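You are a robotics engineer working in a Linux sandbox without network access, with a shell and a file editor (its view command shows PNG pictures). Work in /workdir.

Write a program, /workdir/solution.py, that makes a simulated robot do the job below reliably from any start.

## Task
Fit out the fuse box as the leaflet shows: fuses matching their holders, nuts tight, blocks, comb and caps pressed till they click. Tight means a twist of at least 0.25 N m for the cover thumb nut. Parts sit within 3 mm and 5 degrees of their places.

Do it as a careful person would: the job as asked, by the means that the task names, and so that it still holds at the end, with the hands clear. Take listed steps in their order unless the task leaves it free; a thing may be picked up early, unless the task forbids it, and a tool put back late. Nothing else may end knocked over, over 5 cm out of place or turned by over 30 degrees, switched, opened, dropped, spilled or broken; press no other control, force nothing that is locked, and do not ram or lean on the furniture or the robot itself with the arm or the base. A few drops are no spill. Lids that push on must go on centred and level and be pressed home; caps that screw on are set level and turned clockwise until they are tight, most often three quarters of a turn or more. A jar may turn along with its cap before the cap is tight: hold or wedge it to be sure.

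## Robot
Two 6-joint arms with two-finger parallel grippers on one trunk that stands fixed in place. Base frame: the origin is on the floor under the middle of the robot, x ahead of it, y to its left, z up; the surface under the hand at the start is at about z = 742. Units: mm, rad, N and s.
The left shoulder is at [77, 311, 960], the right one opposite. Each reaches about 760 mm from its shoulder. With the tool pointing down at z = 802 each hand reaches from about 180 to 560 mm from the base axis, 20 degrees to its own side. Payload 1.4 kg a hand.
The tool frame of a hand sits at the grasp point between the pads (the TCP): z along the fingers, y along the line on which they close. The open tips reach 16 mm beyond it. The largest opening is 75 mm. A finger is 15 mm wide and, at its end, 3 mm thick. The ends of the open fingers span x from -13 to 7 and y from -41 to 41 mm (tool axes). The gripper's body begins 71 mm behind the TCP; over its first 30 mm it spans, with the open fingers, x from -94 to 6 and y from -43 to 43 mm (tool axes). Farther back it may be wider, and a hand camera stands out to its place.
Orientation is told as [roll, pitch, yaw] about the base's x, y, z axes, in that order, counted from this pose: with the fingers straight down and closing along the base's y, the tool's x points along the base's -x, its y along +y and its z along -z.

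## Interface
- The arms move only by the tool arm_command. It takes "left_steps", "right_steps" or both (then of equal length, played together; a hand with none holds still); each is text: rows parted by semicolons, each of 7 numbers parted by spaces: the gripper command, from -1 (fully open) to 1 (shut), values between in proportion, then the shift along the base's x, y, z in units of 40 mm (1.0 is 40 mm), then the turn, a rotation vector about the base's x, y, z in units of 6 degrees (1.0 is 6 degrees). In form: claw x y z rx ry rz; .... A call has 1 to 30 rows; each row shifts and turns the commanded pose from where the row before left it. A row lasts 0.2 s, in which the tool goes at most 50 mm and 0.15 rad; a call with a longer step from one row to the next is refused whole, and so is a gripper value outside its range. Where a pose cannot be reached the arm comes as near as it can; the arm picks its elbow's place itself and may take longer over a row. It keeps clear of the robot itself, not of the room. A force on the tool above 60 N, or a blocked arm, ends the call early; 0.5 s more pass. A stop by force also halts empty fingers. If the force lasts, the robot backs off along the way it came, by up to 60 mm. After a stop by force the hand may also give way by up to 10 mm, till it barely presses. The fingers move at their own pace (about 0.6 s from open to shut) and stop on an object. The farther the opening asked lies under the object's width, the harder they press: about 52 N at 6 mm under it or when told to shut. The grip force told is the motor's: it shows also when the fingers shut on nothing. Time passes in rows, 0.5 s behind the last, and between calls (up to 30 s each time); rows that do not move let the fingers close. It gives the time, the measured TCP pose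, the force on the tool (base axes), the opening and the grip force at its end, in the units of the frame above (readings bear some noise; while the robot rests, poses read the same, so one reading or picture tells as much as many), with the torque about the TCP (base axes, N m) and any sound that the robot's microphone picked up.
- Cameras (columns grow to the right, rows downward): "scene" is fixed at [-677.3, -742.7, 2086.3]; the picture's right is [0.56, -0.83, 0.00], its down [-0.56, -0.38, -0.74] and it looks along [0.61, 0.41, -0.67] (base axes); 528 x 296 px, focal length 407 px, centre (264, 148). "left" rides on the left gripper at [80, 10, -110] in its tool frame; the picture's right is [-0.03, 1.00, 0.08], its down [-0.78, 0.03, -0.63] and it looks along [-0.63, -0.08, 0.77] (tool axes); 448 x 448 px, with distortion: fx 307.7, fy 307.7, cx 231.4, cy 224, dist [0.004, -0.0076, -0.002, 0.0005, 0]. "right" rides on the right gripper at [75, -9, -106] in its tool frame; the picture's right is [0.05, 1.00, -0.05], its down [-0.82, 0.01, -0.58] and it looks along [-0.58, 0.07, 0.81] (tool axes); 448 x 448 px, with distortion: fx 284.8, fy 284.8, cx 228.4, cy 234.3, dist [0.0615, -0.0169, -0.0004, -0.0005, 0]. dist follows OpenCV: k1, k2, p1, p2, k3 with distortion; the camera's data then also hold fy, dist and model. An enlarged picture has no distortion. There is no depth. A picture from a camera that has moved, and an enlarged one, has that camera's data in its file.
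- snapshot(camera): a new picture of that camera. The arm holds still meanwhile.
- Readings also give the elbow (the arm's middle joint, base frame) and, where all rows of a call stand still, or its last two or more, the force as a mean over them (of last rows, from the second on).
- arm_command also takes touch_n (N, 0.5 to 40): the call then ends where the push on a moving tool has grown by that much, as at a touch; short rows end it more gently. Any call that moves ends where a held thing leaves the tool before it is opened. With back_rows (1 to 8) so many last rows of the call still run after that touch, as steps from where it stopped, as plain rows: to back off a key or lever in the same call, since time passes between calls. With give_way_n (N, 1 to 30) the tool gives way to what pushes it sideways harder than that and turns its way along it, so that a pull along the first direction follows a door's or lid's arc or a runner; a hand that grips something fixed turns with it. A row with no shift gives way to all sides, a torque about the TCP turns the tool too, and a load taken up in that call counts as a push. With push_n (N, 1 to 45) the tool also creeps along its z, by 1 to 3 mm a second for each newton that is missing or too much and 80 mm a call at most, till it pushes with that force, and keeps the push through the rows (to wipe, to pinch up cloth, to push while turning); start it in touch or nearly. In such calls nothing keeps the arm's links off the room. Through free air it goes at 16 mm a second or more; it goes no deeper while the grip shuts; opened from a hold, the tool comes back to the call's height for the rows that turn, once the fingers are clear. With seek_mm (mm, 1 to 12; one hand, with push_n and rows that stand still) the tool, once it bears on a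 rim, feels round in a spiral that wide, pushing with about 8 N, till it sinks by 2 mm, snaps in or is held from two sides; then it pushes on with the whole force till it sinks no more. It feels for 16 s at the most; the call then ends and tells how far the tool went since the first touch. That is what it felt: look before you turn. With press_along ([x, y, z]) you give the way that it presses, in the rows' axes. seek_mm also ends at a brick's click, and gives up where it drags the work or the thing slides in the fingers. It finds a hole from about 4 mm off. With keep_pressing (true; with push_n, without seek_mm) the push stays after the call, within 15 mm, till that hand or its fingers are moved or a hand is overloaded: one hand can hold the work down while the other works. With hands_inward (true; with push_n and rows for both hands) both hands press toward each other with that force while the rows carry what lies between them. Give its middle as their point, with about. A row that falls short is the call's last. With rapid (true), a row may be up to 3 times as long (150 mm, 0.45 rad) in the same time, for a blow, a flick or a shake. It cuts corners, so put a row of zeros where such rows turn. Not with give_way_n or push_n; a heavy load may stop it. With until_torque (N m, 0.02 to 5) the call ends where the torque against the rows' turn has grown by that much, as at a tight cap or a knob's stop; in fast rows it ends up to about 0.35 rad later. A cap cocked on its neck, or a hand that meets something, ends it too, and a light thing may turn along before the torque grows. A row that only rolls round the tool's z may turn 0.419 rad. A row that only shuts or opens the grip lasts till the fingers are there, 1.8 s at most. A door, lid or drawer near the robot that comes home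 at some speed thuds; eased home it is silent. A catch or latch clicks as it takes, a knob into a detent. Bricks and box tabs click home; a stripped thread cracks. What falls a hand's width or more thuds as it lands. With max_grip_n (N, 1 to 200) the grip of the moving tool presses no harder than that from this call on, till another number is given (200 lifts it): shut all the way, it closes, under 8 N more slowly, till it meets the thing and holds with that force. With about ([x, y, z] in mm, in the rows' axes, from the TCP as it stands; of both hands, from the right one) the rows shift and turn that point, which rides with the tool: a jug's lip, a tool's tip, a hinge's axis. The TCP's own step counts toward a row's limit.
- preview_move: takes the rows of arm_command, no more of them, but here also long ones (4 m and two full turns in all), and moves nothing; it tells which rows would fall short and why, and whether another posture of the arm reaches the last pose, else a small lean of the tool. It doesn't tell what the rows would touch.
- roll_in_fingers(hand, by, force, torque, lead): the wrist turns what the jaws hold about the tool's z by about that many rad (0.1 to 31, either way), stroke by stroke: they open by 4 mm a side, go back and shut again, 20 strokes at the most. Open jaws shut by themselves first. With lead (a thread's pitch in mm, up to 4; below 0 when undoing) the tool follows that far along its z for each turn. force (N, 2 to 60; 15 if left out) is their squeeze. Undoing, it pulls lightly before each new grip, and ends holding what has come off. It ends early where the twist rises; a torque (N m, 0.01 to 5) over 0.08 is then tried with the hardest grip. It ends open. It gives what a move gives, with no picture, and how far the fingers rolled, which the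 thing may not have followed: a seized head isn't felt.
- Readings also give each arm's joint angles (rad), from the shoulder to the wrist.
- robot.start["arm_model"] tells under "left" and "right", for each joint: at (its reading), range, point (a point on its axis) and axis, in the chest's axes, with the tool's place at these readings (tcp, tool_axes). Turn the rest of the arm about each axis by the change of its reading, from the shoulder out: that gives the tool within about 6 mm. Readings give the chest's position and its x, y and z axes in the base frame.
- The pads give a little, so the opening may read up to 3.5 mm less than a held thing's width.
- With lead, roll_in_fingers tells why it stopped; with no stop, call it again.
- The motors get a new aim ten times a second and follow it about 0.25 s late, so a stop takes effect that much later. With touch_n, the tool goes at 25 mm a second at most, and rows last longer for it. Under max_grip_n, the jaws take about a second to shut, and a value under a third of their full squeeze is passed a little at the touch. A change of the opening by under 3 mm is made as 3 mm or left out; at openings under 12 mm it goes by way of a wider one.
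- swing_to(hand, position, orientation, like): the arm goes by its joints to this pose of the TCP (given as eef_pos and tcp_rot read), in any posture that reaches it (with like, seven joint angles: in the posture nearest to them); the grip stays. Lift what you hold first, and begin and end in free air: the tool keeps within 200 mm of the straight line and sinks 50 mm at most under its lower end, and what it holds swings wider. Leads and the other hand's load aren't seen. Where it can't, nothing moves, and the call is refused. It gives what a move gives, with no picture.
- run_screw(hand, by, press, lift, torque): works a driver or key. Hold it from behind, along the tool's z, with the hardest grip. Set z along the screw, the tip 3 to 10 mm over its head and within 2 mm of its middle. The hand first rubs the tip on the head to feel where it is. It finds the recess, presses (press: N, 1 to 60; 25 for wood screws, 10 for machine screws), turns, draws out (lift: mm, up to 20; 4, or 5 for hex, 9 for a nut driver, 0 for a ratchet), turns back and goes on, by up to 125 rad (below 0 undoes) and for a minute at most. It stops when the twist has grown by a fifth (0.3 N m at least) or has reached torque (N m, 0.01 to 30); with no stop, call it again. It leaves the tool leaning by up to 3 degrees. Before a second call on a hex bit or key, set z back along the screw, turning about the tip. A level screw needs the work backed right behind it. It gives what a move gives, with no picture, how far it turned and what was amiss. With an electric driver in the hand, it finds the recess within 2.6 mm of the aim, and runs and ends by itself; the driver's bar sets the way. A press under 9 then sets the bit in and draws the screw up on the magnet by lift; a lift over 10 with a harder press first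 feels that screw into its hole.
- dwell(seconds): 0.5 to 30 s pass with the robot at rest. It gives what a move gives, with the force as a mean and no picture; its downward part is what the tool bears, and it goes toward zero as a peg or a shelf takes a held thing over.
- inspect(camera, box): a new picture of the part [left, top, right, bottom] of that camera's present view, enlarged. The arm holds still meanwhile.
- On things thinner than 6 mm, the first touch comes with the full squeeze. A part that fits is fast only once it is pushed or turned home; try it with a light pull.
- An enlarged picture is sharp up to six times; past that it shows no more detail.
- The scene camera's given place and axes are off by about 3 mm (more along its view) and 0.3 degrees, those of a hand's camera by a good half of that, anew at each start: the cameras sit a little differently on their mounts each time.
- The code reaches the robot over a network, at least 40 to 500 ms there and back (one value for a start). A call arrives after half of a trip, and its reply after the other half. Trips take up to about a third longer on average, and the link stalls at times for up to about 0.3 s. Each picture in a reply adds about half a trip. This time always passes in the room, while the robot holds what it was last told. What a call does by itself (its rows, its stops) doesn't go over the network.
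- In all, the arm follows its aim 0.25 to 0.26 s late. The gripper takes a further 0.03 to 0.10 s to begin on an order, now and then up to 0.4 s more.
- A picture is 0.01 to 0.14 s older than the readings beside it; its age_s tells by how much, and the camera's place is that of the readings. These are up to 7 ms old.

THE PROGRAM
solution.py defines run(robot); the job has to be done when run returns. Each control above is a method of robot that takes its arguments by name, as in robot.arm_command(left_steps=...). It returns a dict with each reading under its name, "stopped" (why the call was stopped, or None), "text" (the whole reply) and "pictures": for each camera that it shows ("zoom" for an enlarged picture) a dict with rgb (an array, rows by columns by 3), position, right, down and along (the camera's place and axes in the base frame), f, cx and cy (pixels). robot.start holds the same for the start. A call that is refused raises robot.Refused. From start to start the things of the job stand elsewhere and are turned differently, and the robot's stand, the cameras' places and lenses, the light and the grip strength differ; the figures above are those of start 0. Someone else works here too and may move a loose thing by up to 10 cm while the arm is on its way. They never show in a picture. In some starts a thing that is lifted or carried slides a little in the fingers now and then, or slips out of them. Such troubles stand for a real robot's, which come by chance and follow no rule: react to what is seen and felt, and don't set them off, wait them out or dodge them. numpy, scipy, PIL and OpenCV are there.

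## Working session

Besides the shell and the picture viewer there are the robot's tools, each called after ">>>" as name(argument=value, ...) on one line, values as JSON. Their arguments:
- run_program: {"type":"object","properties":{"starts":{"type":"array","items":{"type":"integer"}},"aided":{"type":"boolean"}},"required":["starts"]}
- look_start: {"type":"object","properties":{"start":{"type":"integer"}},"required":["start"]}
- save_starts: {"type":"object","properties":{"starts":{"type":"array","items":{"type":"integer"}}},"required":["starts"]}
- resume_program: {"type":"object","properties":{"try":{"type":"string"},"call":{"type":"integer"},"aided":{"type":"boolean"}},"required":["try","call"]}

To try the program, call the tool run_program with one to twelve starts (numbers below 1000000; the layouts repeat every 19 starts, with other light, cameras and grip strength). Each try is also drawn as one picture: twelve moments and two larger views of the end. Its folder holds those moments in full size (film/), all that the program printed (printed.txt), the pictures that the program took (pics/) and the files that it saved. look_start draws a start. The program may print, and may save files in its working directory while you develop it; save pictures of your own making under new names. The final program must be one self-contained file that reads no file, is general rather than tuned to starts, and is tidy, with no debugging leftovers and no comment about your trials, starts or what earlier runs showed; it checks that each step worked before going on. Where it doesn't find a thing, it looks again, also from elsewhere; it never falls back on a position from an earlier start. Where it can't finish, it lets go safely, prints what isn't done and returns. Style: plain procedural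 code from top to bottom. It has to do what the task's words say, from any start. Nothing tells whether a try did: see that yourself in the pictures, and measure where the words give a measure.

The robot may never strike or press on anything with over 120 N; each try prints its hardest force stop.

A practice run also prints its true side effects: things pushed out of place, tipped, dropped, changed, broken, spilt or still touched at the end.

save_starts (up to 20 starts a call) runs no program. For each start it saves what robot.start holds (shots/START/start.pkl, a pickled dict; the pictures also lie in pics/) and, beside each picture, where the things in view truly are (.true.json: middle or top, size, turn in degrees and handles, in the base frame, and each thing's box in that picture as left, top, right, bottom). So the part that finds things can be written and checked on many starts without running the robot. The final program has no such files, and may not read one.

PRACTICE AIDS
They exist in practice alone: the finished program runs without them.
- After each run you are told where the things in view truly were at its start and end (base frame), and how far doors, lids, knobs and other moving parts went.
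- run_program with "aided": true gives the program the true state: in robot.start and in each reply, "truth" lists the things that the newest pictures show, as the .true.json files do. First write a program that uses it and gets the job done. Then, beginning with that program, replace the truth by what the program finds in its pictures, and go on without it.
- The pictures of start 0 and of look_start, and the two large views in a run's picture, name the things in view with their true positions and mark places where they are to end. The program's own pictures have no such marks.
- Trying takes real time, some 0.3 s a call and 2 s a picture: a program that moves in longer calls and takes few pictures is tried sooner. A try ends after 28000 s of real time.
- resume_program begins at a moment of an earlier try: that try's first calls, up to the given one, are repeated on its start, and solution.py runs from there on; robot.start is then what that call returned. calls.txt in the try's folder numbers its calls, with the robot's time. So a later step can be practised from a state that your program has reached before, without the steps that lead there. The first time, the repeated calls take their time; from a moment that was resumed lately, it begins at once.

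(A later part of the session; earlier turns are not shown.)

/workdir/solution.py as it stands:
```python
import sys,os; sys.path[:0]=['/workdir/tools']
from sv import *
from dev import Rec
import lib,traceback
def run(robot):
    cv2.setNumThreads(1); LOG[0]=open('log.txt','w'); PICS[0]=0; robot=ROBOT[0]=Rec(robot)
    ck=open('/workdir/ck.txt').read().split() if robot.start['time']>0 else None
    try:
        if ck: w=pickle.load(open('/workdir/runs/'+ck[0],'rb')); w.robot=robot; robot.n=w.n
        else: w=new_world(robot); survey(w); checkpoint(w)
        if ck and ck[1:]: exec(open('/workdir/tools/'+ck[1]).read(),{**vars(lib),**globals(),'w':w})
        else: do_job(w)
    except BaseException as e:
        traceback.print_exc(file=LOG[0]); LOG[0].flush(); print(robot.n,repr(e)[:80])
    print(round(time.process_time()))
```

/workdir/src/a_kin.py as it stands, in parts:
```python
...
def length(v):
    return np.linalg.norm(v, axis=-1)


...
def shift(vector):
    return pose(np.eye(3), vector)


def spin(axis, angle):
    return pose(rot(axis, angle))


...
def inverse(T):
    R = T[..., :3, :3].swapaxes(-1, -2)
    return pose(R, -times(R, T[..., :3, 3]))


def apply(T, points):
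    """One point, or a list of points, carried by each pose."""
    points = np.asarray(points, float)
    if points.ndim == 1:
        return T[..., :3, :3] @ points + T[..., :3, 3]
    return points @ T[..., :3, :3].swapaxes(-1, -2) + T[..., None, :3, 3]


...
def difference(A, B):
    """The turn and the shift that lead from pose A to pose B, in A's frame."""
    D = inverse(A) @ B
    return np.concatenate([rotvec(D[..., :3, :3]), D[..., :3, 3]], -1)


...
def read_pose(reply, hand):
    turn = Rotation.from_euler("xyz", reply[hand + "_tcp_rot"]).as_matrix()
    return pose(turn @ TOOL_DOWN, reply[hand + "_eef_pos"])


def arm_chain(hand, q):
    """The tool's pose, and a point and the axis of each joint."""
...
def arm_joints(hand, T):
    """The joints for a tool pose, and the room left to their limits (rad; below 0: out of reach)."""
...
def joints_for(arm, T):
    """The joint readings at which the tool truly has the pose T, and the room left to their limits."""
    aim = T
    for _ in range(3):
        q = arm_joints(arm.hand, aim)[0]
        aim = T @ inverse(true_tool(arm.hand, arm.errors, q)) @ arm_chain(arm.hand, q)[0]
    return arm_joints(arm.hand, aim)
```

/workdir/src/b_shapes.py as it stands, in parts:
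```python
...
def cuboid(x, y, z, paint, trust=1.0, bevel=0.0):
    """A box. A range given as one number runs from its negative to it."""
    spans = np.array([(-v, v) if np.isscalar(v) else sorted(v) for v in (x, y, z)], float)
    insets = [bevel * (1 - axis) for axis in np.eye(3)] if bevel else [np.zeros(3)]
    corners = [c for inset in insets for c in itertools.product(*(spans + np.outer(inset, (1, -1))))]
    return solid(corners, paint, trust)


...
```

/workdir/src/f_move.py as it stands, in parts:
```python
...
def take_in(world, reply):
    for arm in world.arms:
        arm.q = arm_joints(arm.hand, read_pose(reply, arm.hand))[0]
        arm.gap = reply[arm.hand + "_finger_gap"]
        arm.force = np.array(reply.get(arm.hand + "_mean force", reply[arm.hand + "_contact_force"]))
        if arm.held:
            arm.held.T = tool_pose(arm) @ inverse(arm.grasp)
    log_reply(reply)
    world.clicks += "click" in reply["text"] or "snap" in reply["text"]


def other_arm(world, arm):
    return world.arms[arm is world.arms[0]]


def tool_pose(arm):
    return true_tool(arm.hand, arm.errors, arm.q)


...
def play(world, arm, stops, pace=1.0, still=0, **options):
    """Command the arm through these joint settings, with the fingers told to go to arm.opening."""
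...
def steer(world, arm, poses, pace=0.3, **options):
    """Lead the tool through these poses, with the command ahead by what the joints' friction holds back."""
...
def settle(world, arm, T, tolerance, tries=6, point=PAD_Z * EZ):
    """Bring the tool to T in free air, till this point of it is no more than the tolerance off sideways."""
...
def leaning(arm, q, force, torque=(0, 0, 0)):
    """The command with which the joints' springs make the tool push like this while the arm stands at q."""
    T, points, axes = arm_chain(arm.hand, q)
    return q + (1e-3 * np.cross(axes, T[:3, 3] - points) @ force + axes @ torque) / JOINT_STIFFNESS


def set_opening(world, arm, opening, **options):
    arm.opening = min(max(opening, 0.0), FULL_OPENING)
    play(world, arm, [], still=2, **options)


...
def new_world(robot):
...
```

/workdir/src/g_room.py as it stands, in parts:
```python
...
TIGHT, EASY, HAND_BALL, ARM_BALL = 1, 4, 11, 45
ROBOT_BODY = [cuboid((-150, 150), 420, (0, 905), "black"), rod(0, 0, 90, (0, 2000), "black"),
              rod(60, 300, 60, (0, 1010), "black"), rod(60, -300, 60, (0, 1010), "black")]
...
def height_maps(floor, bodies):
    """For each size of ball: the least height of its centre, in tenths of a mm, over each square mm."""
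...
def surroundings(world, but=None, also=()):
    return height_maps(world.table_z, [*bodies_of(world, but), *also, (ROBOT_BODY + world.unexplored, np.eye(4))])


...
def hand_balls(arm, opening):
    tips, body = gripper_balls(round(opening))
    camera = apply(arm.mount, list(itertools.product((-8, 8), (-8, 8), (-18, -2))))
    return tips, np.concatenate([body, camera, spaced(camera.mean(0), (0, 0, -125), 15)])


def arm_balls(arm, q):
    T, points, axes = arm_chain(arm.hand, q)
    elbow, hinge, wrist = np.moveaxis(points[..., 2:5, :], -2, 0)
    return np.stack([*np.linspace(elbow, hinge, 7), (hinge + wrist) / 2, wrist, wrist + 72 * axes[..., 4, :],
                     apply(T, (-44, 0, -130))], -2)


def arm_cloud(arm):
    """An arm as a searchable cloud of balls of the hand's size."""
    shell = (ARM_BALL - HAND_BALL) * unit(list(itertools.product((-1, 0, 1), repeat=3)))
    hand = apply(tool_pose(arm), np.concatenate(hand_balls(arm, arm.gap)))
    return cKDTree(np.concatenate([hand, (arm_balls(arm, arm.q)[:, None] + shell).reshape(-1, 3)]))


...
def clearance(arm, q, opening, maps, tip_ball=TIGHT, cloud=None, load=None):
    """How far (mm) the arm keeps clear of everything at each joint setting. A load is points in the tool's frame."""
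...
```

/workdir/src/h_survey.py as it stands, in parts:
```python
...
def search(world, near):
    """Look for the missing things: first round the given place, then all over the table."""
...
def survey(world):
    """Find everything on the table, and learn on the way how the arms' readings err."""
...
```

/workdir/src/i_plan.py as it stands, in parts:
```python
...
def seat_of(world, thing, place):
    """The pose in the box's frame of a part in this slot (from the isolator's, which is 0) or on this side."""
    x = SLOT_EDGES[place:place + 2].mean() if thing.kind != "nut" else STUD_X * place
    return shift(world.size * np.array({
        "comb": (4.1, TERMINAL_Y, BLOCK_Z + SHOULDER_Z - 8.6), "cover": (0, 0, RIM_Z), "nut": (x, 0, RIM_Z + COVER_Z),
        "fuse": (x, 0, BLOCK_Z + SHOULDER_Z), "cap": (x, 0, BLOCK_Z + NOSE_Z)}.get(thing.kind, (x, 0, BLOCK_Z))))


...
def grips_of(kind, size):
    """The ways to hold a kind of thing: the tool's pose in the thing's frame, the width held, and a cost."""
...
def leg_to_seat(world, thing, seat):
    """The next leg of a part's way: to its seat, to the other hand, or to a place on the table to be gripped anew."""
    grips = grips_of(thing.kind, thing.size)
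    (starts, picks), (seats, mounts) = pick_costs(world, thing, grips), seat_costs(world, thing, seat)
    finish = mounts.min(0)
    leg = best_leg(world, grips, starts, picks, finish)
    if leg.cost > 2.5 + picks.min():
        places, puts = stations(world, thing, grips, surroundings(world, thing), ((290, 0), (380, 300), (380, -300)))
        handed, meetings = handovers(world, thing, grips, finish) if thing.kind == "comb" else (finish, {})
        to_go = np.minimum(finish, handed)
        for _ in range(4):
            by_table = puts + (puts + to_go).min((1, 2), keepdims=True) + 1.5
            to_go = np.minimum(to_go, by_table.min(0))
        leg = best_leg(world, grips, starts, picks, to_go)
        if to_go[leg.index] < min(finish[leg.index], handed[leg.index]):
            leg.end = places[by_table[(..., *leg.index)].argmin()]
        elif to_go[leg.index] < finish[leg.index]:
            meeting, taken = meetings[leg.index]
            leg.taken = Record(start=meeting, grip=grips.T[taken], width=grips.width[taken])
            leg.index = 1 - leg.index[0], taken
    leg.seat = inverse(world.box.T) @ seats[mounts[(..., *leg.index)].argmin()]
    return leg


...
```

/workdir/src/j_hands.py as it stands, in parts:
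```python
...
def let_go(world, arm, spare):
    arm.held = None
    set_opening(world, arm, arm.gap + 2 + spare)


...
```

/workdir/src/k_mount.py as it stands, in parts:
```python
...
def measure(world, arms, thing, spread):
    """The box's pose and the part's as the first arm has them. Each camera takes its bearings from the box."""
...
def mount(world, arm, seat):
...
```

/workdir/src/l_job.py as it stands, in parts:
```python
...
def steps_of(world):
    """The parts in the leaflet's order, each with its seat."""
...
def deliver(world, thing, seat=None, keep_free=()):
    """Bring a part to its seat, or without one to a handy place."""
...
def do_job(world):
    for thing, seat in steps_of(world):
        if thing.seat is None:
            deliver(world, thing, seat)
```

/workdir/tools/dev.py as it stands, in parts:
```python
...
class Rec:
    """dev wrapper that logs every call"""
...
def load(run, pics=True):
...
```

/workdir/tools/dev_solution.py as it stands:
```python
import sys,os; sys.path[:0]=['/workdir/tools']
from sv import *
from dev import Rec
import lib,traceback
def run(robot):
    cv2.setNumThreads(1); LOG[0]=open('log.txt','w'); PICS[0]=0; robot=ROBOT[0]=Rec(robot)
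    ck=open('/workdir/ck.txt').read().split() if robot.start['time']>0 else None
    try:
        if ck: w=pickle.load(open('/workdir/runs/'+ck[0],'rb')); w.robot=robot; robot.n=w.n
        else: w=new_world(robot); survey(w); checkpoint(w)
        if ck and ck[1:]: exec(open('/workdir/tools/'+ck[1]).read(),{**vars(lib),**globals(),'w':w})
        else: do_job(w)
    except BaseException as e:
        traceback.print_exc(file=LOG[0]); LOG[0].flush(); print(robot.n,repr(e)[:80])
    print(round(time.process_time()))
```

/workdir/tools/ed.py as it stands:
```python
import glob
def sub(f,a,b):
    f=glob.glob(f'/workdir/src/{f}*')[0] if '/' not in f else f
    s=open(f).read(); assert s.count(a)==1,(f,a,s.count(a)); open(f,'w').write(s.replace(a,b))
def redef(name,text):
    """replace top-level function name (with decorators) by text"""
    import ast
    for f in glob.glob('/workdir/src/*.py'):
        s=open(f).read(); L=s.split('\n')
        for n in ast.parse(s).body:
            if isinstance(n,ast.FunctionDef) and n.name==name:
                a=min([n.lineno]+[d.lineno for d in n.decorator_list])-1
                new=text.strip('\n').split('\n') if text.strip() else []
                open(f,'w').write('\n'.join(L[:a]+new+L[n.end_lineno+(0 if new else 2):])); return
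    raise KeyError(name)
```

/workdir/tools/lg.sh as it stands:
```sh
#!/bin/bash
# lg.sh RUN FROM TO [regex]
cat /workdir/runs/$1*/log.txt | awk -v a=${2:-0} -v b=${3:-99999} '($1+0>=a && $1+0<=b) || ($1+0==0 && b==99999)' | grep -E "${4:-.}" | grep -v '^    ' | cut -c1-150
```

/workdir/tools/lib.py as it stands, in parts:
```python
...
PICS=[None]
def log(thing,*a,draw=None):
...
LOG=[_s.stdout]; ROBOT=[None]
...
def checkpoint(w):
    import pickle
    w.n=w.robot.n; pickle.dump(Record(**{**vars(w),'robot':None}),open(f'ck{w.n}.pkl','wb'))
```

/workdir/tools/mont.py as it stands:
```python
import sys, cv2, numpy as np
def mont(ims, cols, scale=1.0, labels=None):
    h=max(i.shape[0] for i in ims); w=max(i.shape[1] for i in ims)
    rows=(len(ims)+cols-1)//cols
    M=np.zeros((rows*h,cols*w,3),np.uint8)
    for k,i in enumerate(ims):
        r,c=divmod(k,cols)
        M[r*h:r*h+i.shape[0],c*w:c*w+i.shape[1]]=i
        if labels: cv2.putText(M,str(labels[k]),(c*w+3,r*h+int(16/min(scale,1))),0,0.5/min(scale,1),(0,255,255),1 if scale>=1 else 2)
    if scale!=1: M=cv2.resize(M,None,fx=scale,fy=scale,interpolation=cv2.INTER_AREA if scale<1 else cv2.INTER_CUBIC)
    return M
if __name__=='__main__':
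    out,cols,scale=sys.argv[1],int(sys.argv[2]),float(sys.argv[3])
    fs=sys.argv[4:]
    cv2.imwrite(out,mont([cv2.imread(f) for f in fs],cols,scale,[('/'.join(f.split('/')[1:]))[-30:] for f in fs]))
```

```bash
cd /workdir && cat > /tmp/p.py <<'E'
import sys; sys.path[:0]=['/workdir/tools']
from sv import *
import re
D=pickle.load(open('v/prev.pkl','rb'))
w=pickle.load(open('runs/028_start192/ck365.pkl','rb')); arm=w.arms[0]
bad=[];ok=[]
for text,Q in D:
    m=re.search(r"\(row (\d+): the arm would meet the robot's body",text); Q=np.array(Q)
    k=int(m.group(1)) if m else len(Q)
    if m: bad.append(Q[k])
    ok+=list(Q[:k])
bad=np.array(bad); ok=np.array(ok)
print(D[0][0][:400]); print(arm.mount[:3,3])
def balls(q):
    T,pts,ax=arm_chain('left',q); tips,body=hand_balls(arm,75)
    return apply(T,tips),apply(T,body),arm_balls(arm,q)
def boxd(P,X,Z): return np.hypot(np.maximum(P[...,0]-X,0),np.maximum(P[...,2]-Z,0)).min(-1)
for X,Z in [(0,2000),(0,905),(100,905),(100,960),(100,1000),(100,1050)]:
    f=lambda q:np.min([boxd(P,X,Z)-r for P,r in zip(balls(q),(0,11,45))],0)
    b,o=f(bad),f(ok); print(X,Z,np.percentile(b,[0,25,50,75,100]),[(o<t).sum() for t in np.percentile(b,[50,100])])
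T=arm_chain('left',bad)[0]
for q,t in list(zip(bad,T))[:40]: print(t[:3,3].round(0),(t@arm.mount)[:3,3].round(0),apply(t,WRIST_IN_TOOL).round(0),[int(b[:,0].min()) for b in balls(q)])
E
python3 /tmp/p.py
```

```text
left hand would fall short: row 27, 28, 29, 30 (row 27: the arm would meet the robot's body; short by 7.0 mm and 0.0 rad; no clear posture reaches the last pose from here)
[  75.47    8.   -109.03]
0 2000 [-45.    -4.67  43.71  92.55 146.89] [np.int64(599), np.int64(2439)]
0 905 [ -1.05 105.29 121.84 140.52 152.45] [np.int64(339), np.int64(692)]
100 905 [-14.43  12.51  30.86  43.23  54.51] [np.int64(366), np.int64(654)]
100 960 [-37.75   0.32  16.49  38.64  52.45] [np.int64(336), np.int64(758)]
100 1000 [-45.   -10.14  13.4   38.64  52.45] [np.int64(354), np.int64(816)]
100 1050 [-45.   -11.     7.94  32.5   52.45] [np.int64(353), np.int64(941)]
[190. 125. 811.] [238. 248. 824.] [245. 208. 951.] [146, 152, 104]
[250. 414. 846.] [201. 436. 967.] [131. 526. 899.] [195, 133, 107]
[210. 441. 826.] [166. 470. 948.] [208. 345. 969.] [165, 149, 16]
[220. 153. 806.] [148.  78. 888.] [193. 168. 975.] [174, 130, 58]
[210.  73. 753.] [169. 144. 858.] [293. 117. 897.] [189, 153, 185]
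[260. 174. 761.] [310. 199. 882.] [213. 115. 916.] [199, 154, 133]
[250. 322. 785.] [243. 292. 914.] [196. 416. 918.] [191, 155, 114]
[190. 212. 874.] [208. 284. 984.] [ 193.  164. 1039.] [141, 130, 34]
[180. 389. 787.] [155. 359. 914.] [274. 416. 929.] [148, 140, 166]
[250. 549. 754.] [188. 510. 865.] [237. 393. 827.] [206, 170, 191]
[180.  37. 881.] [181. 164. 921.] [ 74. 122. 987.] [120, 55, 55]
[160. 403. 856.] [103. 387. 975.] [ 230.  374. 1010.] [150, 86, 40]
[180. 321. 835.] [133. 332. 958.] [249. 395. 974.] [151, 115, 111]
[160.  46. 835.] [ 76.  74. 934.] [ 191.   73. 1002.] [150, 57, 82]
[250. 275. 860.] [196. 266. 981.] [135. 163. 923.] [201, 146, 88]
[200. 492. 759.] [169. 380. 823.] [190. 459. 928.] [152, 139, 99]
[250. -51. 874.] [263. -98. 998.] [ 132. -114.  983.] [200, 120, 96]
[250.  69. 801.] [327.  73. 909.] [231.  -6. 955.] [193, 155, 143]
[180. 428. 872.] [126. 383. 985.] [210. 283. 961.] [144, 107, 51]
[200. 221. 811.] [148. 287. 914.] [220. 197. 980.] [161, 130, 58]
[180. 434. 833.] [171. 426. 966.] [289. 367. 949.] [151, 158, 159]
[180. 229. 836.] [135. 306. 935.] [249. 266. 989.] [154, 118, 67]
[170. 172. 796.] [ 86. 194. 896.] [200. 199. 963.] [161, 67, 52]
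[180. 290. 811.] [109. 251. 917.] [216. 298. 979.] [151, 89, 25]
[160.  22. 877.] [107.  41. 997.] [ 234.   27. 1032.] [147, 90, 113]
[210. 219. 806.] [249. 227. 933.] [250. 356. 903.] [163, 157, 190]
[200. 374. 800.] [266. 370. 915.] [251. 239. 895.] [154, 150, 205]
[250. 339. 859.] [138. 326. 929.] [ 199.  417. 1003.] [215, 117, 26]
[200.  72. 853.] [133. 139. 946.] [ 141.   21. 1006.] [153, 116, 80]
[160.  24. 881.] [ 29.  27. 903.] [  67.  -48. 1007.] [143, 9, 62]
[190. 377. 867.] [128. 338. 978.] [ 233.  397. 1033.] [159, 108, 37]
[190. 279. 871.] [192. 339. 990.] [ 159.  216. 1029.] [137, 114, -23]
[210.  44. 755.] [210. 128. 859.] [218.  13. 925.] [163, 156, 135]
[200. 167. 844.] [116. 256. 894.] [ 171.  213. 1007.] [160, 96, -38]
[220. 368. 837.] [126. 300. 901.] [219. 302. 996.] [190, 104, -9]
[190. 359. 840.] [122. 439. 921.] [ 196.  374. 1011.] [153, 102, 1]
[200. 276. 773.] [269. 329. 874.] [254. 206. 921.] [155, 151, 167]
[170. 438. 820.] [107. 347. 894.] [216. 362. 968.] [141, 88, 39]
[190.  46. 866.] [227. 154. 933.] [ 203.   73. 1035.] [139, 127, 72]
[210.  74. 846.] [176. 162. 938.] [ 148.   51. 1005.] [162, 134, 73]
```

```bash
cd /workdir && cat >> /tmp/p.py <<'E'
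print()
arm.errors=arm.errors*0
for X,Z in [(150,905),(160,905),(160,915),(165,925)]:
    body=[cuboid((-150,X),700,(0,Z),'black')]+ROBOT_BODY[1:]
    maps=height_maps(0,[(body,np.eye(4))]); b=clearance(arm,bad,75,maps); o=clearance(arm,ok,75,maps)
    print(X,Z,np.percentile(b,[0,25,50,75,90,100]),(o<0).sum())
    for q in bad[b>8]: t=arm_chain('left',q)[0]; print('  ',q,t[:3,3].round(0),(t@arm.mount)[:3,3].round(0),apply(t,WRIST_IN_TOOL).round(0))
import json,glob
xs=[]
for s in range(19):
    for f in glob.glob(f'shots/{s}/pics/*scene*.true.json')+glob.glob(f'shots/{s}/*scene*.true.json'):
        t=json.load(open(f)); t=t['things'] if isinstance(t,dict) else t
        xs+=[(round(a['centre'][0]),round(a['centre'][1]),s,a['name']) for a in t if 'centre' in a]
print(sorted(set(xs))[:14])
E
python3 /tmp/p.py | tail -n +49
```

```text
150 905 [-1126.14  -112.61   -69.92   -51.13    -1.14   100.  ] 524
   [ 0.29  0.32  2.36  0.84  0.45 -0.58] [180. 434. 833.] [171. 426. 966.] [289. 367. 949.]
   [-0.69  0.45  2.46 -0.22 -0.37  0.27] [250.  50. 750.] [181. 143. 815.] [275. 121. 905.]
   [ 0.44  0.16  2.3   0.99  0.2  -0.02] [180. 393. 856.] [150. 366. 983.] [277. 403. 998.]
   [ 0.14  0.25  2.68 -0.12  0.1   0.01] [290. 349. 749.] [184. 331. 827.] [279. 331. 920.]
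   [-1.03  0.58  2.04  0.53 -0.04 -1.36] [260.  38. 757.] [324.  86. 862.] [234.  10. 924.]
   [-1.09  0.76  1.6   0.87  0.66  1.42] [300. -18. 791.] [182. -61. 834.] [249. -66. 948.]
   [-0.61  0.09  2.49  0.6  -0.26  0.62] [170. 142. 820.] [115. 170. 937.] [242. 173. 973.]
   [-0.68 -0.1   2.53  0.69  0.84  0.2 ] [260. 291. 885.] [146. 273. 951.] [ 217.  174. 1004.]
   [-0.88  0.29  2.62 -0.21 -0.17 -1.16] [260.  78. 759.] [290. 182. 836.] [214. 114. 921.]
   [-1.12  0.62  1.81  0.36  0.44  0.52] [290. -58. 795.] [182.  -5. 852.] [236. -64. 958.]
160 905 [-1126.14  -122.86   -94.01   -68.1    -57.42    25.59] 652
   [-0.68 -0.1   2.53  0.69  0.84  0.2 ] [260. 291. 885.] [146. 273. 951.] [ 217.  174. 1004.]
160 915 [-1126.14  -131.6   -101.35   -78.1    -66.45    15.59] 689
   [-0.68 -0.1   2.53  0.69  0.84  0.2 ] [260. 291. 885.] [146. 273. 951.] [ 217.  174. 1004.]
165 925 [-1126.14  -145.71  -115.9    -89.28   -77.66     5.59] 807
[(224, -346, 10, 'fuse cap'), (236, -457, 18, 'cover thumb nut'), (240, -378, 7, 'fuse cap'), (253, 72, 14, 'green fuse holder'), (261, -28, 15, 'fuse cap'), (261, 94, 0, 'blue cartridge fuse'), (263, 279, 15, 'green fuse holder'), (268, 365, 1, 'green fuse holder'), (274, 423, 11, 'red fuse holder'), (278, 202, 8, 'busbar comb'), (283, 373, 2, 'isolator block'), (284, 284, 11, 'isolator block'), (287, 322, 6, 'green fuse holder'), (288, -270, 14, 'fuse cap')]
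```

```bash
cd /workdir && cat > /tmp/e.py <<'E'
import sys; sys.path[:0]=['/workdir/tools']
from ed import *
sub('g_','cuboid((-150, 150), 420, (0, 905), "black")','cuboid((-150, 166), 650, (0, 922), "black")')
sub('i_','((290, 0), (380, 300), (380, -300))','((330, 0), (380, 300), (380, -300))')
E
python3 /tmp/e.py; echo 028_start192/ck365.pkl > ck.txt; cmp solution.py tools/dev_solution.py
```

```text
(no output)
```

>>> resume_program(try="028_start192", call=365)

```text
start 192: the program ran to its end; ended at 1073 s after 454 calls; force stops 0; side effects: fusebox nut is still touched; picture: runs/030_start192/film.png
truly, at the start (base frame, mm): blue cartridge fuse middle [466.0, 400.0, 754.0], turned -46.0 degrees; red cartridge fuse middle [444.0, 588.0, 754.0], turned -2.0 degrees; yellow cartridge fuse middle [289.0, 185.0, 754.0], turned 39.0 degrees; fuse box cover middle [530.0, -152.0, 758.0], turned -79.0 degrees; blue fuse holder middle [413.0, 466.0, 762.0], turned -77.0 degrees; fuse cap middle [631.0, 232.0, 746.0], turned 128.0 degrees; red fuse holder middle [442.0, 316.0, 762.0], turned -53.0 degrees; green fuse holder middle [576.0, 547.0, 746.0], turned -81.0 degrees; fuse cap middle [366.0, -207.0, 746.0], turned -3.0 degrees; yellow fuse holder middle [308.0, 539.0, 746.0], turned -58.0 degrees; fuse cap middle [497.0, -313.0, 746.0], turned 67.0 degrees; isolator block middle [283.0, 373.0, 753.0], turned 78.0 degrees; busbar comb middle [692.0, 450.0, 740.0], turned -3.0 degrees; cover thumb nut middle [376.0, -78.0, 742.0], turned 99.0 degrees; cover thumb nut middle [663.0, -104.0, 742.0], turned 52.0 degrees; fuse rack middle [564.0, 395.0, 745.0], turned -86.0 degrees
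truly, at the end (base frame, mm): blue cartridge fuse middle [466.0, 400.0, 754.0], turned -46.0 degrees; fuse box cover middle [511.0, 121.0, 804.0], turned -87.0 degrees; blue fuse holder middle [510.0, 136.0, 787.0], turned -86.0 degrees; fuse cap middle [631.0, 232.0, 746.0], turned 128.0 degrees; red fuse holder middle [511.0, 114.0, 787.0], turned -86.0 degrees; green fuse holder middle [513.0, 92.0, 787.0], turned -86.0 degrees; yellow fuse holder middle [514.0, 69.0, 787.0], turned -86.0 degrees; isolator block middle [509.0, 165.0, 792.0], turned -87.0 degrees; cover thumb nut middle [506.0, 206.0, 825.0], turned 131.0 degrees; cover thumb nut middle [663.0, -104.0, 742.0], turned 52.0 degrees; fuse box base middle [511.0, 121.0, 780.0], turned -86.0 degrees; fuse rack middle [564.0, 395.0, 745.0], turned -86.0 degrees; fuse box leaflet middle [823.0, 173.0, 864.0], turned -91.0 degrees
819 SystemExit()
27
```

```bash
cd /workdir; tools/lg.sh 030 0 99999 'LEG|SEAT|>>|lower|Trou|Error|offer|closed|press'; ls runs/030*/ck*
```

```text
365 ghold LEG left 5.7 table 35.0 
377 ghold closed 29.4 30.1 [0.1 0.0 0.0 1.2 -0.0 0.7] 
390 ghold LEG left 2.9 table 45.0 
399 ghold closed 43.8 44.4 [-0.1 -0.1 0.1 -0.5 -0.3 0.8] 
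412 ghold LEG left .32 seat 5.0 
421 ghold closed 43.8 44.4 [-0.2 0.1 -0.0 -0.5 -0.3 0.8] 
443 ghold lowered [0.3 -0.3 3.2] [-2.1 0.9 2.2] 
446  press 9 [0.7 -0.9 -1.9] [-3.0 0.9 6.2] 43.8 
447  >> heard: snap 
447  press 16 [0.7 -1.6 -6.5] [-1.3 0.6 11.9] 43.8 
452 ghold SEATED? 1 [0.6 -0.4 0.1 0.5 0.3 -0.3] 
452 yhold LEG left 3.1 table 40.0 
461 yhold closed 43.8 44.4 [-0.1 -0.1 -0.1 0.7 0.6 0.7] 
487 yhold LEG left 3.1 table 35.0 
500 yhold closed 43.8 44.4 [-0.3 0.2 -0.1 0.1 1.4 0.9] 
514 yhold LEG left .45 seat 10.0 
524 yhold closed 43.8 44.4 [-0.2 -0.1 0.0 0.0 0.1 0.8] 
550 yhold lowered [-0.3 -1.4 3.5] [3.1 -1.9 6.1] 
553  press 9 [0.1 -0.7 -1.1] [2.6 -1.6 11.1] 43.8 
554  press 16 [-0.2 -0.5 -3.3] [-1.5 0.3 15.7] 43.8 
555  >> heard: snap 
555  press 23 [-0.6 -1.3 -8.4] [2.4 -1.7 21.7] 43.8 
560 yhold SEATED? 1 [0.8 0.3 0.2 -0.5 0.2 -0.4] 
560 comb LEG left 6.8 table 33.2 
574 comb closed 4.8 7 [-0.3 -0.1 0.0 -1.1 1.0 0.4] 
587 comb LEG left 6.2 table .00 
600 comb closed 5.1 6.0 [-0.1 -0.0 -0.1 0.2 0.2 1.0] 
613 comb LEG right 4.0 hand 15.0 
623 comb closed 5.1 6.0 [-0.5 0.4 -0.1 0.5 0.4 0.9] 
631 comb offered .62 [-4.0 0.1 -0.3 0.8 1.5 -0.4] #43
637 comb closed 9.6 9.7 [-0.1 0.2 -0.0 0.3 1.3 1.1] 
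670 comb lowered [0.2 -0.1 1.1] [-0.6 0.7 3.4] 
673  >> heard: snap 
673  press 9 [-1.6 -0.2 -2.1] [1.3 0.1 8.0] 9.3 
678 comb SEATED? 1 [-0.6 0.7 0.7 -0.8 -0.1 -0.8] 
678 cove LEG left 3.1 table 35.0 
690 cove closed 38.7 39.5 [-0.4 0.2 0.2 3.9 0.9 1.7] 
704 cove LEG left .12 seat .00 
715 cove closed 15.7 15.0 [-0.1 -0.0 -0.0 -1.6 0.6 0.1] 
749 cove lowered [0.8 0.9 5.8] [0.5 -1.1 4.0] 
773 cove lowered [0.0 -0.4 1.5] [5.9 -3.3 2.5] 
779 cove SEATED? 0 [0.2 0.2 -0.2 -0.7 -0.3 0.8] 
779 nut LEG left .14 seat .00 
792 nut closed 24.0 24.8 [-0.0 -0.2 0.0 0.1 0.9 2.3] 
817 nut lowered [0.3 0.9 5.5] [1.7 0.5 6.0] 
runs/030_start192/ck365.pkl
runs/030_start192/ck390.pkl
runs/030_start192/ck412.pkl
runs/030_start192/ck452.pkl
runs/030_start192/ck487.pkl
runs/030_start192/ck514.pkl
runs/030_start192/ck560.pkl
runs/030_start192/ck587.pkl
runs/030_start192/ck613.pkl
runs/030_start192/ck678.pkl
runs/030_start192/ck704.pkl
runs/030_start192/ck779.pkl
runs/030_start192/ck819.pkl
```

View /workdir/runs/030_start192/film.png

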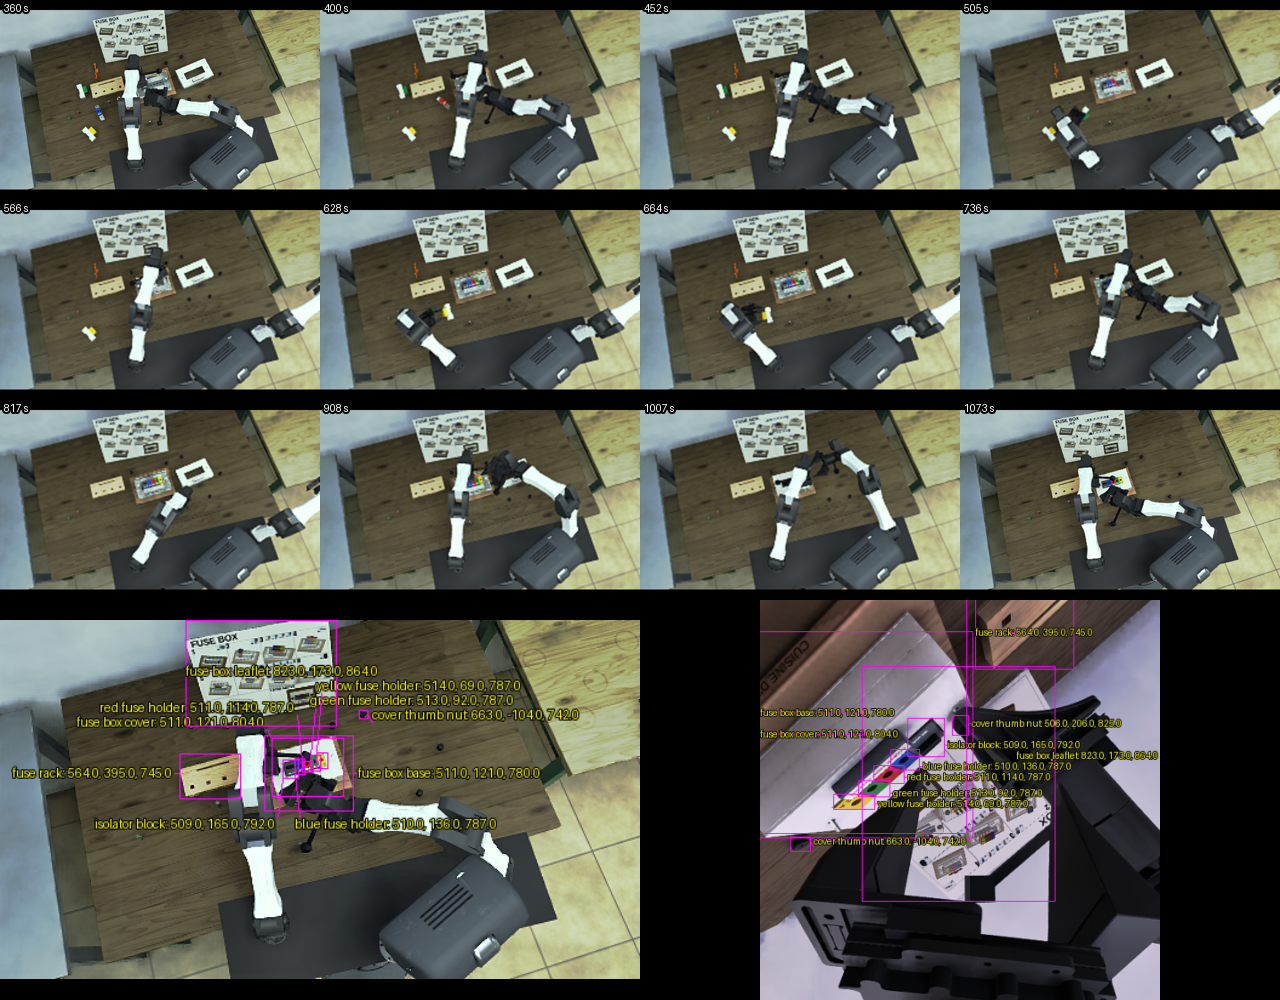

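```bash
cd /workdir && cat > tools/x1.py <<'E'
a=[a for a in w.arms if a.held][0]; b=other_arm(w,a); nut=a.held; seat=seat_of(w,nut,-1); a.held=None
def see():
    box,part=measure(w,[a,b],nut,(1,1,.1,1,1,3)); nut.T=part.T; log(nut,'AT',(inverse(box@seat)@part.T)[:3,3], (inverse(box@seat)@tool_pose(a))[:3,2]/DEG,(inverse(box@seat)@tool_pose(a))[:3,3],a.q,a.gap)
see()
for k in range(5):
    r=w.robot.roll_in_fingers(hand=a.hand,by=6.28,torque=0.35,lead=1.0); take_in(w,r); log(None,'t',r['time'],np.array(r[a.hand+'_ft_torque'])*10,a.force,r['stopped']); see()
E
echo 030_start192/ck819.pkl x1.py > ck.txt
```

```text
(no output)
```

>>> resume_program(try="030_start192", call=819)

```text
start 192: the program ran to its end; ended at 1274 s after 17 calls; force stops 0; side effects: fusebox nut is still touched; picture: runs/031_start192/film.png
truly, at the start (base frame, mm): blue cartridge fuse middle [466.0, 400.0, 754.0], turned -46.0 degrees; red cartridge fuse middle [444.0, 588.0, 754.0], turned -2.0 degrees; yellow cartridge fuse middle [289.0, 185.0, 754.0], turned 39.0 degrees; fuse box cover middle [530.0, -152.0, 758.0], turned -79.0 degrees; blue fuse holder middle [413.0, 466.0, 762.0], turned -77.0 degrees; fuse cap middle [631.0, 232.0, 746.0], turned 128.0 degrees; red fuse holder middle [442.0, 316.0, 762.0], turned -53.0 degrees; green fuse holder middle [576.0, 547.0, 746.0], turned -81.0 degrees; fuse cap middle [366.0, -207.0, 746.0], turned -3.0 degrees; yellow fuse holder middle [308.0, 539.0, 746.0], turned -58.0 degrees; fuse cap middle [497.0, -313.0, 746.0], turned 67.0 degrees; isolator block middle [283.0, 373.0, 753.0], turned 78.0 degrees; busbar comb middle [692.0, 450.0, 740.0], turned -3.0 degrees; cover thumb nut middle [376.0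, -78.0, 742.0], turned 99.0 degrees; cover thumb nut middle [663.0, -104.0, 742.0], turned 52.0 degrees; fuse rack middle [564.0, 395.0, 745.0], turned -86.0 degrees
truly, at the end (base frame, mm): fuse box cover middle [512.0, 120.0, 808.0], turned -86.0 degrees; blue fuse holder middle [510.0, 136.0, 787.0], turned -87.0 degrees; red fuse holder middle [512.0, 114.0, 787.0], turned -87.0 degrees; fuse cap middle [644.0, 2.0, 746.0], turned -54.0 degrees; green fuse holder middle [517.0, 92.0, 790.0], turned -87.0 degrees; yellow fuse holder middle [304.0, -3.0, 746.0], turned 76.0 degrees; isolator block middle [509.0, 165.0, 792.0], turned -87.0 degrees; cover thumb nut middle [506.0, 207.0, 824.0], turned -84.0 degrees; cover thumb nut middle [663.0, -104.0, 742.0], turned 52.0 degrees; fuse box base middle [511.0, 121.0, 780.0], turned -87.0 degrees; fuse rack middle [564.0, 395.0, 745.0], turned -86.0 degrees; fuse box leaflet middle [823.0, 173.0, 864.0], turned -91.0 degrees
2
```

```bash
cd /workdir; cut -c1-330 runs/031*/log.txt
```

```text
821 nut measure .71 .50 [2.8 -1.3 3.5 6.1] .54 [-0.1 0.8 0.0 -1.2 0.1 -0.0] #1
821 nut AT [-0.8 1.0 1.3] [-1.3 -0.4 -57] [-1.4 1.3 18.6] [-0.1 0.8 1.2 1.1 0.0 1.5] 23.7 
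822  >> fingers rolled: 3.7 strokes: 5 
822  t 1137.7 [0.0 -0.6 0.0] [0.2 -0.1 -0.1] None 
824 nut measure .71 .48 [-1.4 -3.7 -1.4 -3.3] .68 [0.1 -0.1 -0.0 -0.9 0.5 -2.2] #2
824 nut AT [-1.9 0.5 5.5] [0.4 -1.1 -57] [-3.0 -0.0 27.5] [-0.3 0.8 1.2 1.1 0.0 -1.6] 74.9 
825  >> fingers rolled: 0.052 strokes: 3 stopped: the arm has no room for the strokes 
825  t 1166.9 [-0.3 -0.3 -0.2] [1.5 -0.6 0.2] the arm has no room for the strokes 
827 nut measure .52 .50 [-0.3 -1.7 0.6 -0.4] .49 [-0.2 0.0 -0.0 1.8 -0.4 1.6] #3
827 nut AT [-1.1 0.3 6.4] [-0.8 -1.2 -57] [0.8 -1.7 24.4] [-0.3 0.7 1.4 1.1 0.0 -2.1] 24.3 
828  >> fingers rolled: 0.052 strokes: 3 stopped: the arm has no room for the strokes 
828  t 1193.0 [-0.8 -0.5 -0.3] [0.0 0.0 0.4] the arm has no room for the strokes 
830 nut measure .42 .53 [-1.5 -3.6 -3.2 0.3] .49 [0.0 -0.1 -0.0 -0.3 0.2 -0.8] #4
830 nut AT [-0.9 -0.2 4.8] [-1.0 -0.9 -57] [1.4 -2.5 22.9] [-0.3 0.7 1.4 1.0 0.0 -2.1] 24.3 
831  >> fingers rolled: 0.052 strokes: 3 stopped: the arm has no room for the strokes 
831  t 1248.2 [-0.2 -0.2 0.1] [-4.7 0.7 0.3] the arm has no room for the strokes 
833 nut measure .53 .54 [-0.7 -5.1 0.6 3.7] .54 [0.0 0.4 0.0 0.8 0.9 -1.7] #5
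833 nut AT [0.0 -0.8 0.3] [-1.7 -0.0 -57] [2.5 -2.4 19.5] [-0.3 0.8 1.4 1.0 0.0 -1.8] 24.0 
834  >> fingers rolled: 0.052 strokes: 3 stopped: the arm has no room for the strokes 
834  t 1273.8 [-0.4 -0.2 -0.2] [0.4 0.2 -0.6] the arm has no room for the strokes 
836 nut measure .41 .55 [0.5 -3.2 2.7 10.0] .36 [0.2 -0.2 0.0 -0.9 -1.6 3.0] #6
836 nut AT [3.9 -1.5 -3.6] [-2.5 -0.4 -57] [7.4 -5.3 12.4] [-0.3 0.7 1.4 1.0 0.0 -2.1] 24.6 
```

```bash
cd /workdir && cat > /tmp/e.py <<'E'
import sys; sys.path[:0]=['/workdir/tools']
from ed import *
redef('tighten','''
def longest_stroke(world, arm, nut):
    """The longest run of poses, in the nut's frame and clockwise, in which the arm can hold it."""
    grips = grips_of("nut", nut.size)
    poses = spin(EZ, np.arange(0, -720, -5) * DEG) @ grips.T[(grips.cost == 0) & (grips.T[:, 2, 2] < -0.7), None]
    q, room = joints_for(arm, nut.T @ poses)
    free = clearance(arm, q, grips.width[0] + 10, surroundings(world, nut), cloud=arm_cloud(other_arm(world, arm))) > 0
    runs = ndimage.find_objects(ndimage.label(free & (room > 0.1), np.outer((0, 1, 0), (1, 1, 1)))[0])
    return max((poses[run][0] for run in runs), key=lambda stroke: len(stroke) * -stroke[0, 2, 2])


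def twist_of(arm):
    return arm.torque[2]


def tighten(world, arm, nut, seat):
    nut.T = world.box.T @ seat
    stroke = world.box.T @ seat @ longest_stroke(world, arm, nut)
    log(nut, 'stroke', 5 * len(stroke), math.acos(-stroke[0, 2, 2]) / DEG)
    height = 4
    for k in range(16):
        let_go(world, arm, 9)
        box, part = measure(world, [arm, other_arm(world, arm)], nut, (1, 1, 0.1, 1, 1, 3))
        nut.T = part.T
        height = (inverse(box @ seat) @ part.T)[2, 3]
        log(nut, 'AT', (inverse(box @ seat) @ part.T)[:3, 3])
        path = shift(height * EZ) @ stroke
        at = length(difference(tool_pose(arm), path)[:, :3]).argmin()
        steer(world, arm, path[at::-1], 1)
        settle(world, arm, path[0], 1.2, 3)
        set_opening(world, arm, 0, max_grip_n=12)
        for part in np.array_split(joints_for(arm, path)[0], len(path) // 4):
            play(world, arm, [leaning(arm, q, -3 * EZ) + arm.bias for q in part], 1)
            log(None, 'turn', arm.torque * 100, arm.force, (arm.command - arm.q) * 1000, arm.gap)
        if abs(arm.torque[2]) > 0.12:
            break
    checkpoint(world)
''')
sub('f_','''        if arm.held:
''','''        arm.torque = np.array(reply[arm.hand + "_ft_torque"])
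        if arm.held:
''')
E
python3 /tmp/e.py
cat > tools/dev_solution.py <<'E'
import sys,os; sys.path[:0]=['/workdir/tools']
from sv import *
from dev import Rec
import lib,traceback
def run(robot):
    cv2.setNumThreads(1); LOG[0]=open('log.txt','w'); PICS[0]=0; robot=ROBOT[0]=Rec(robot)
    ck=open('/workdir/ck.txt').read().split(); script=ck[1:] and open('/workdir/tools/'+ck[1]).read()
    try:
        if robot.start['time']>0: w=pickle.load(open('/workdir/runs/'+ck[0],'rb')); w.robot=robot; robot.n=w.n; log(None,'resumed',*[(arm_joints(a.hand,read_pose(robot.start,a.hand))[0]-a.q)*1000 for a in w.arms])
        else: w=new_world(robot); survey(w); checkpoint(w)
        if script: exec(script,{**vars(lib),**globals(),'w':w})
        else: do_job(w)
    except BaseException as e:
        traceback.print_exc(file=LOG[0]); LOG[0].flush(); print(robot.n,repr(e)[:80])
    print(round(time.process_time()))
E
cp tools/dev_solution.py solution.py
cat > tools/x1.py <<'E'
for t,s in steps_of(w):
    if t.kind in('cover','nut'): deliver(w,t,s)
E
echo - x1.py > ck.txt
```

```text
(no output)
```

>>> run_program(starts=[192])

```text
start 192: the program ran to its end; ended at 997 s after 697 calls; force stops 0; side effects: none; picture: runs/032_start192/film.png
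truly, at the start (base frame, mm): blue cartridge fuse middle [466.0, 400.0, 754.0], turned -46.0 degrees; red cartridge fuse middle [444.0, 588.0, 754.0], turned -2.0 degrees; yellow cartridge fuse middle [289.0, 185.0, 754.0], turned 39.0 degrees; fuse box cover middle [530.0, -152.0, 758.0], turned -79.0 degrees; blue fuse holder middle [413.0, 466.0, 762.0], turned -77.0 degrees; fuse cap middle [631.0, 232.0, 746.0], turned 128.0 degrees; red fuse holder middle [442.0, 316.0, 762.0], turned -53.0 degrees; green fuse holder middle [576.0, 547.0, 746.0], turned -81.0 degrees; fuse cap middle [366.0, -207.0, 746.0], turned -3.0 degrees; yellow fuse holder middle [308.0, 539.0, 746.0], turned -58.0 degrees; fuse cap middle [497.0, -313.0, 746.0], turned 67.0 degrees; isolator block middle [283.0, 373.0, 753.0], turned 78.0 degrees; busbar comb middle [692.0, 450.0, 740.0], turned -3.0 degrees; cover thumb nut middle [376.0, -78.0, 742.0], turned 99.0 degrees; cover thumb nut middle [663.0, -104.0, 742.0], turned 52.0 degrees; fuse rack middle [564.0, 395.0, 745.0], turned -86.0 degrees
truly, at the end (base frame, mm): blue cartridge fuse middle [466.0, 400.0, 754.0], turned -46.0 degrees; red cartridge fuse middle [444.0, 588.0, 754.0], turned -2.0 degrees; yellow cartridge fuse middle [289.0, 185.0, 754.0], turned 39.0 degrees; fuse box cover middle [510.0, 120.0, 804.0], turned -87.0 degrees; blue fuse holder middle [413.0, 466.0, 762.0], turned -77.0 degrees; fuse cap middle [631.0, 232.0, 746.0], turned 128.0 degrees; red fuse holder middle [442.0, 316.0, 762.0], turned -53.0 degrees; fuse cap middle [644.0, 2.0, 746.0], turned -54.0 degrees; green fuse holder middle [576.0, 547.0, 746.0], turned -81.0 degrees; yellow fuse holder middle [308.0, 539.0, 746.0],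 turned -58.0 degrees; isolator block middle [283.0, 373.0, 753.0], turned 78.0 degrees; busbar comb middle [692.0, 450.0, 740.0], turned -3.0 degrees; cover thumb nut middle [515.0, 35.0, 822.0], turned 29.0 degrees; fuse box base middle [510.0, 120.0, 780.0], turned -87.0 degrees; fuse rack middle [564.0, 395.0, 745.0], turned -86.0 degrees; fuse box leaflet middle [823.0, 173.0, 864.0], turned -91.0 degrees
697 Trouble('the nut is not on its seat')
43
```

```bash
cd /workdir; tools/lg.sh 032 0 99999 'LEG|SEAT|>>|lower|Trou|Error|stroke|AT'; ls runs/032*/ck*
```

```text
183 cove LEG left 3.0 table 35.0 
208 cove LEG left .17 seat .00 
240 cove lowered [0.2 -0.7 1.4] [-2.5 0.2 -1.1] 
246 cove SEATED? 0 [0.5 0.3 0.1 -0.4 -0.3 0.2] 
246 nut LEG left .14 seat .00 
283 nut lowered [-0.3 0.3 5.2] [-0.7 0.3 4.6] 
285 nut stroke 235 .00 
288 nut AT [2.3 -0.3 2.5] 
304 nut AT [-1.2 1.1 3.7] 
321 nut AT [-1.6 1.4 2.3] 
338 nut AT [-0.0 0.7 4.8] 
357 nut AT [0.2 0.5 4.4] 
374 nut AT [0.3 0.5 3.9] 
392 nut AT [0.1 0.1 3.0] 
411 nut AT [0.3 -0.1 2.8] 
428 nut AT [0.0 0.4 2.0] 
445 nut AT [0.3 0.3 2.1] 
464 nut AT [0.1 0.3 1.1] 
482 nut SEATED? 0 [1.2 0.1 0.6 -0.1 0.5 0.9] 
482 nut LEG right 1.9 seat 35.0 
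525 nut lowered [-1.3 3.3 3.0] [-2.3 -1.6 2.5] 
527 nut stroke 100 30.0 
530 nut AT [0.2 -0.1 0.4] 
540 nut AT [-2.4 -0.6 3.6] 
551 nut AT [-1.3 0.9 6.4] 
562 nut AT [1.1 -0.5 5.1] 
572 nut AT [1.2 -0.7 4.8] 
583 nut AT [3.4 -2.0 2.2] 
593 nut AT [1.6 -1.1 2.6] 
603 nut AT [5.3 -3.3 0.7] 
613 nut AT [4.4 -2.6 1.7] 
623 nut AT [5.1 -3.0 0.9] 
634 nut AT [4.5 -2.7 1.2] 
644 nut AT [4.6 -2.8 1.0] 
654 nut AT [5.2 -3.0 0.6] 
664 nut AT [3.7 -2.1 1.3] 
676 nut AT [4.9 -2.8 0.1] 
686 nut AT [3.3 -1.8 0.9] 
697 nut SEATED? 0 [-0.8 -2.2 0.7 1.6 0.0 2.9] 
lib.Trouble: the nut is not on its seat
runs/032_start192/ck183.pkl
runs/032_start192/ck208.pkl
runs/032_start192/ck246.pkl
runs/032_start192/ck285.pkl
runs/032_start192/ck478.pkl
runs/032_start192/ck482.pkl
runs/032_start192/ck527.pkl
runs/032_start192/ck693.pkl
```

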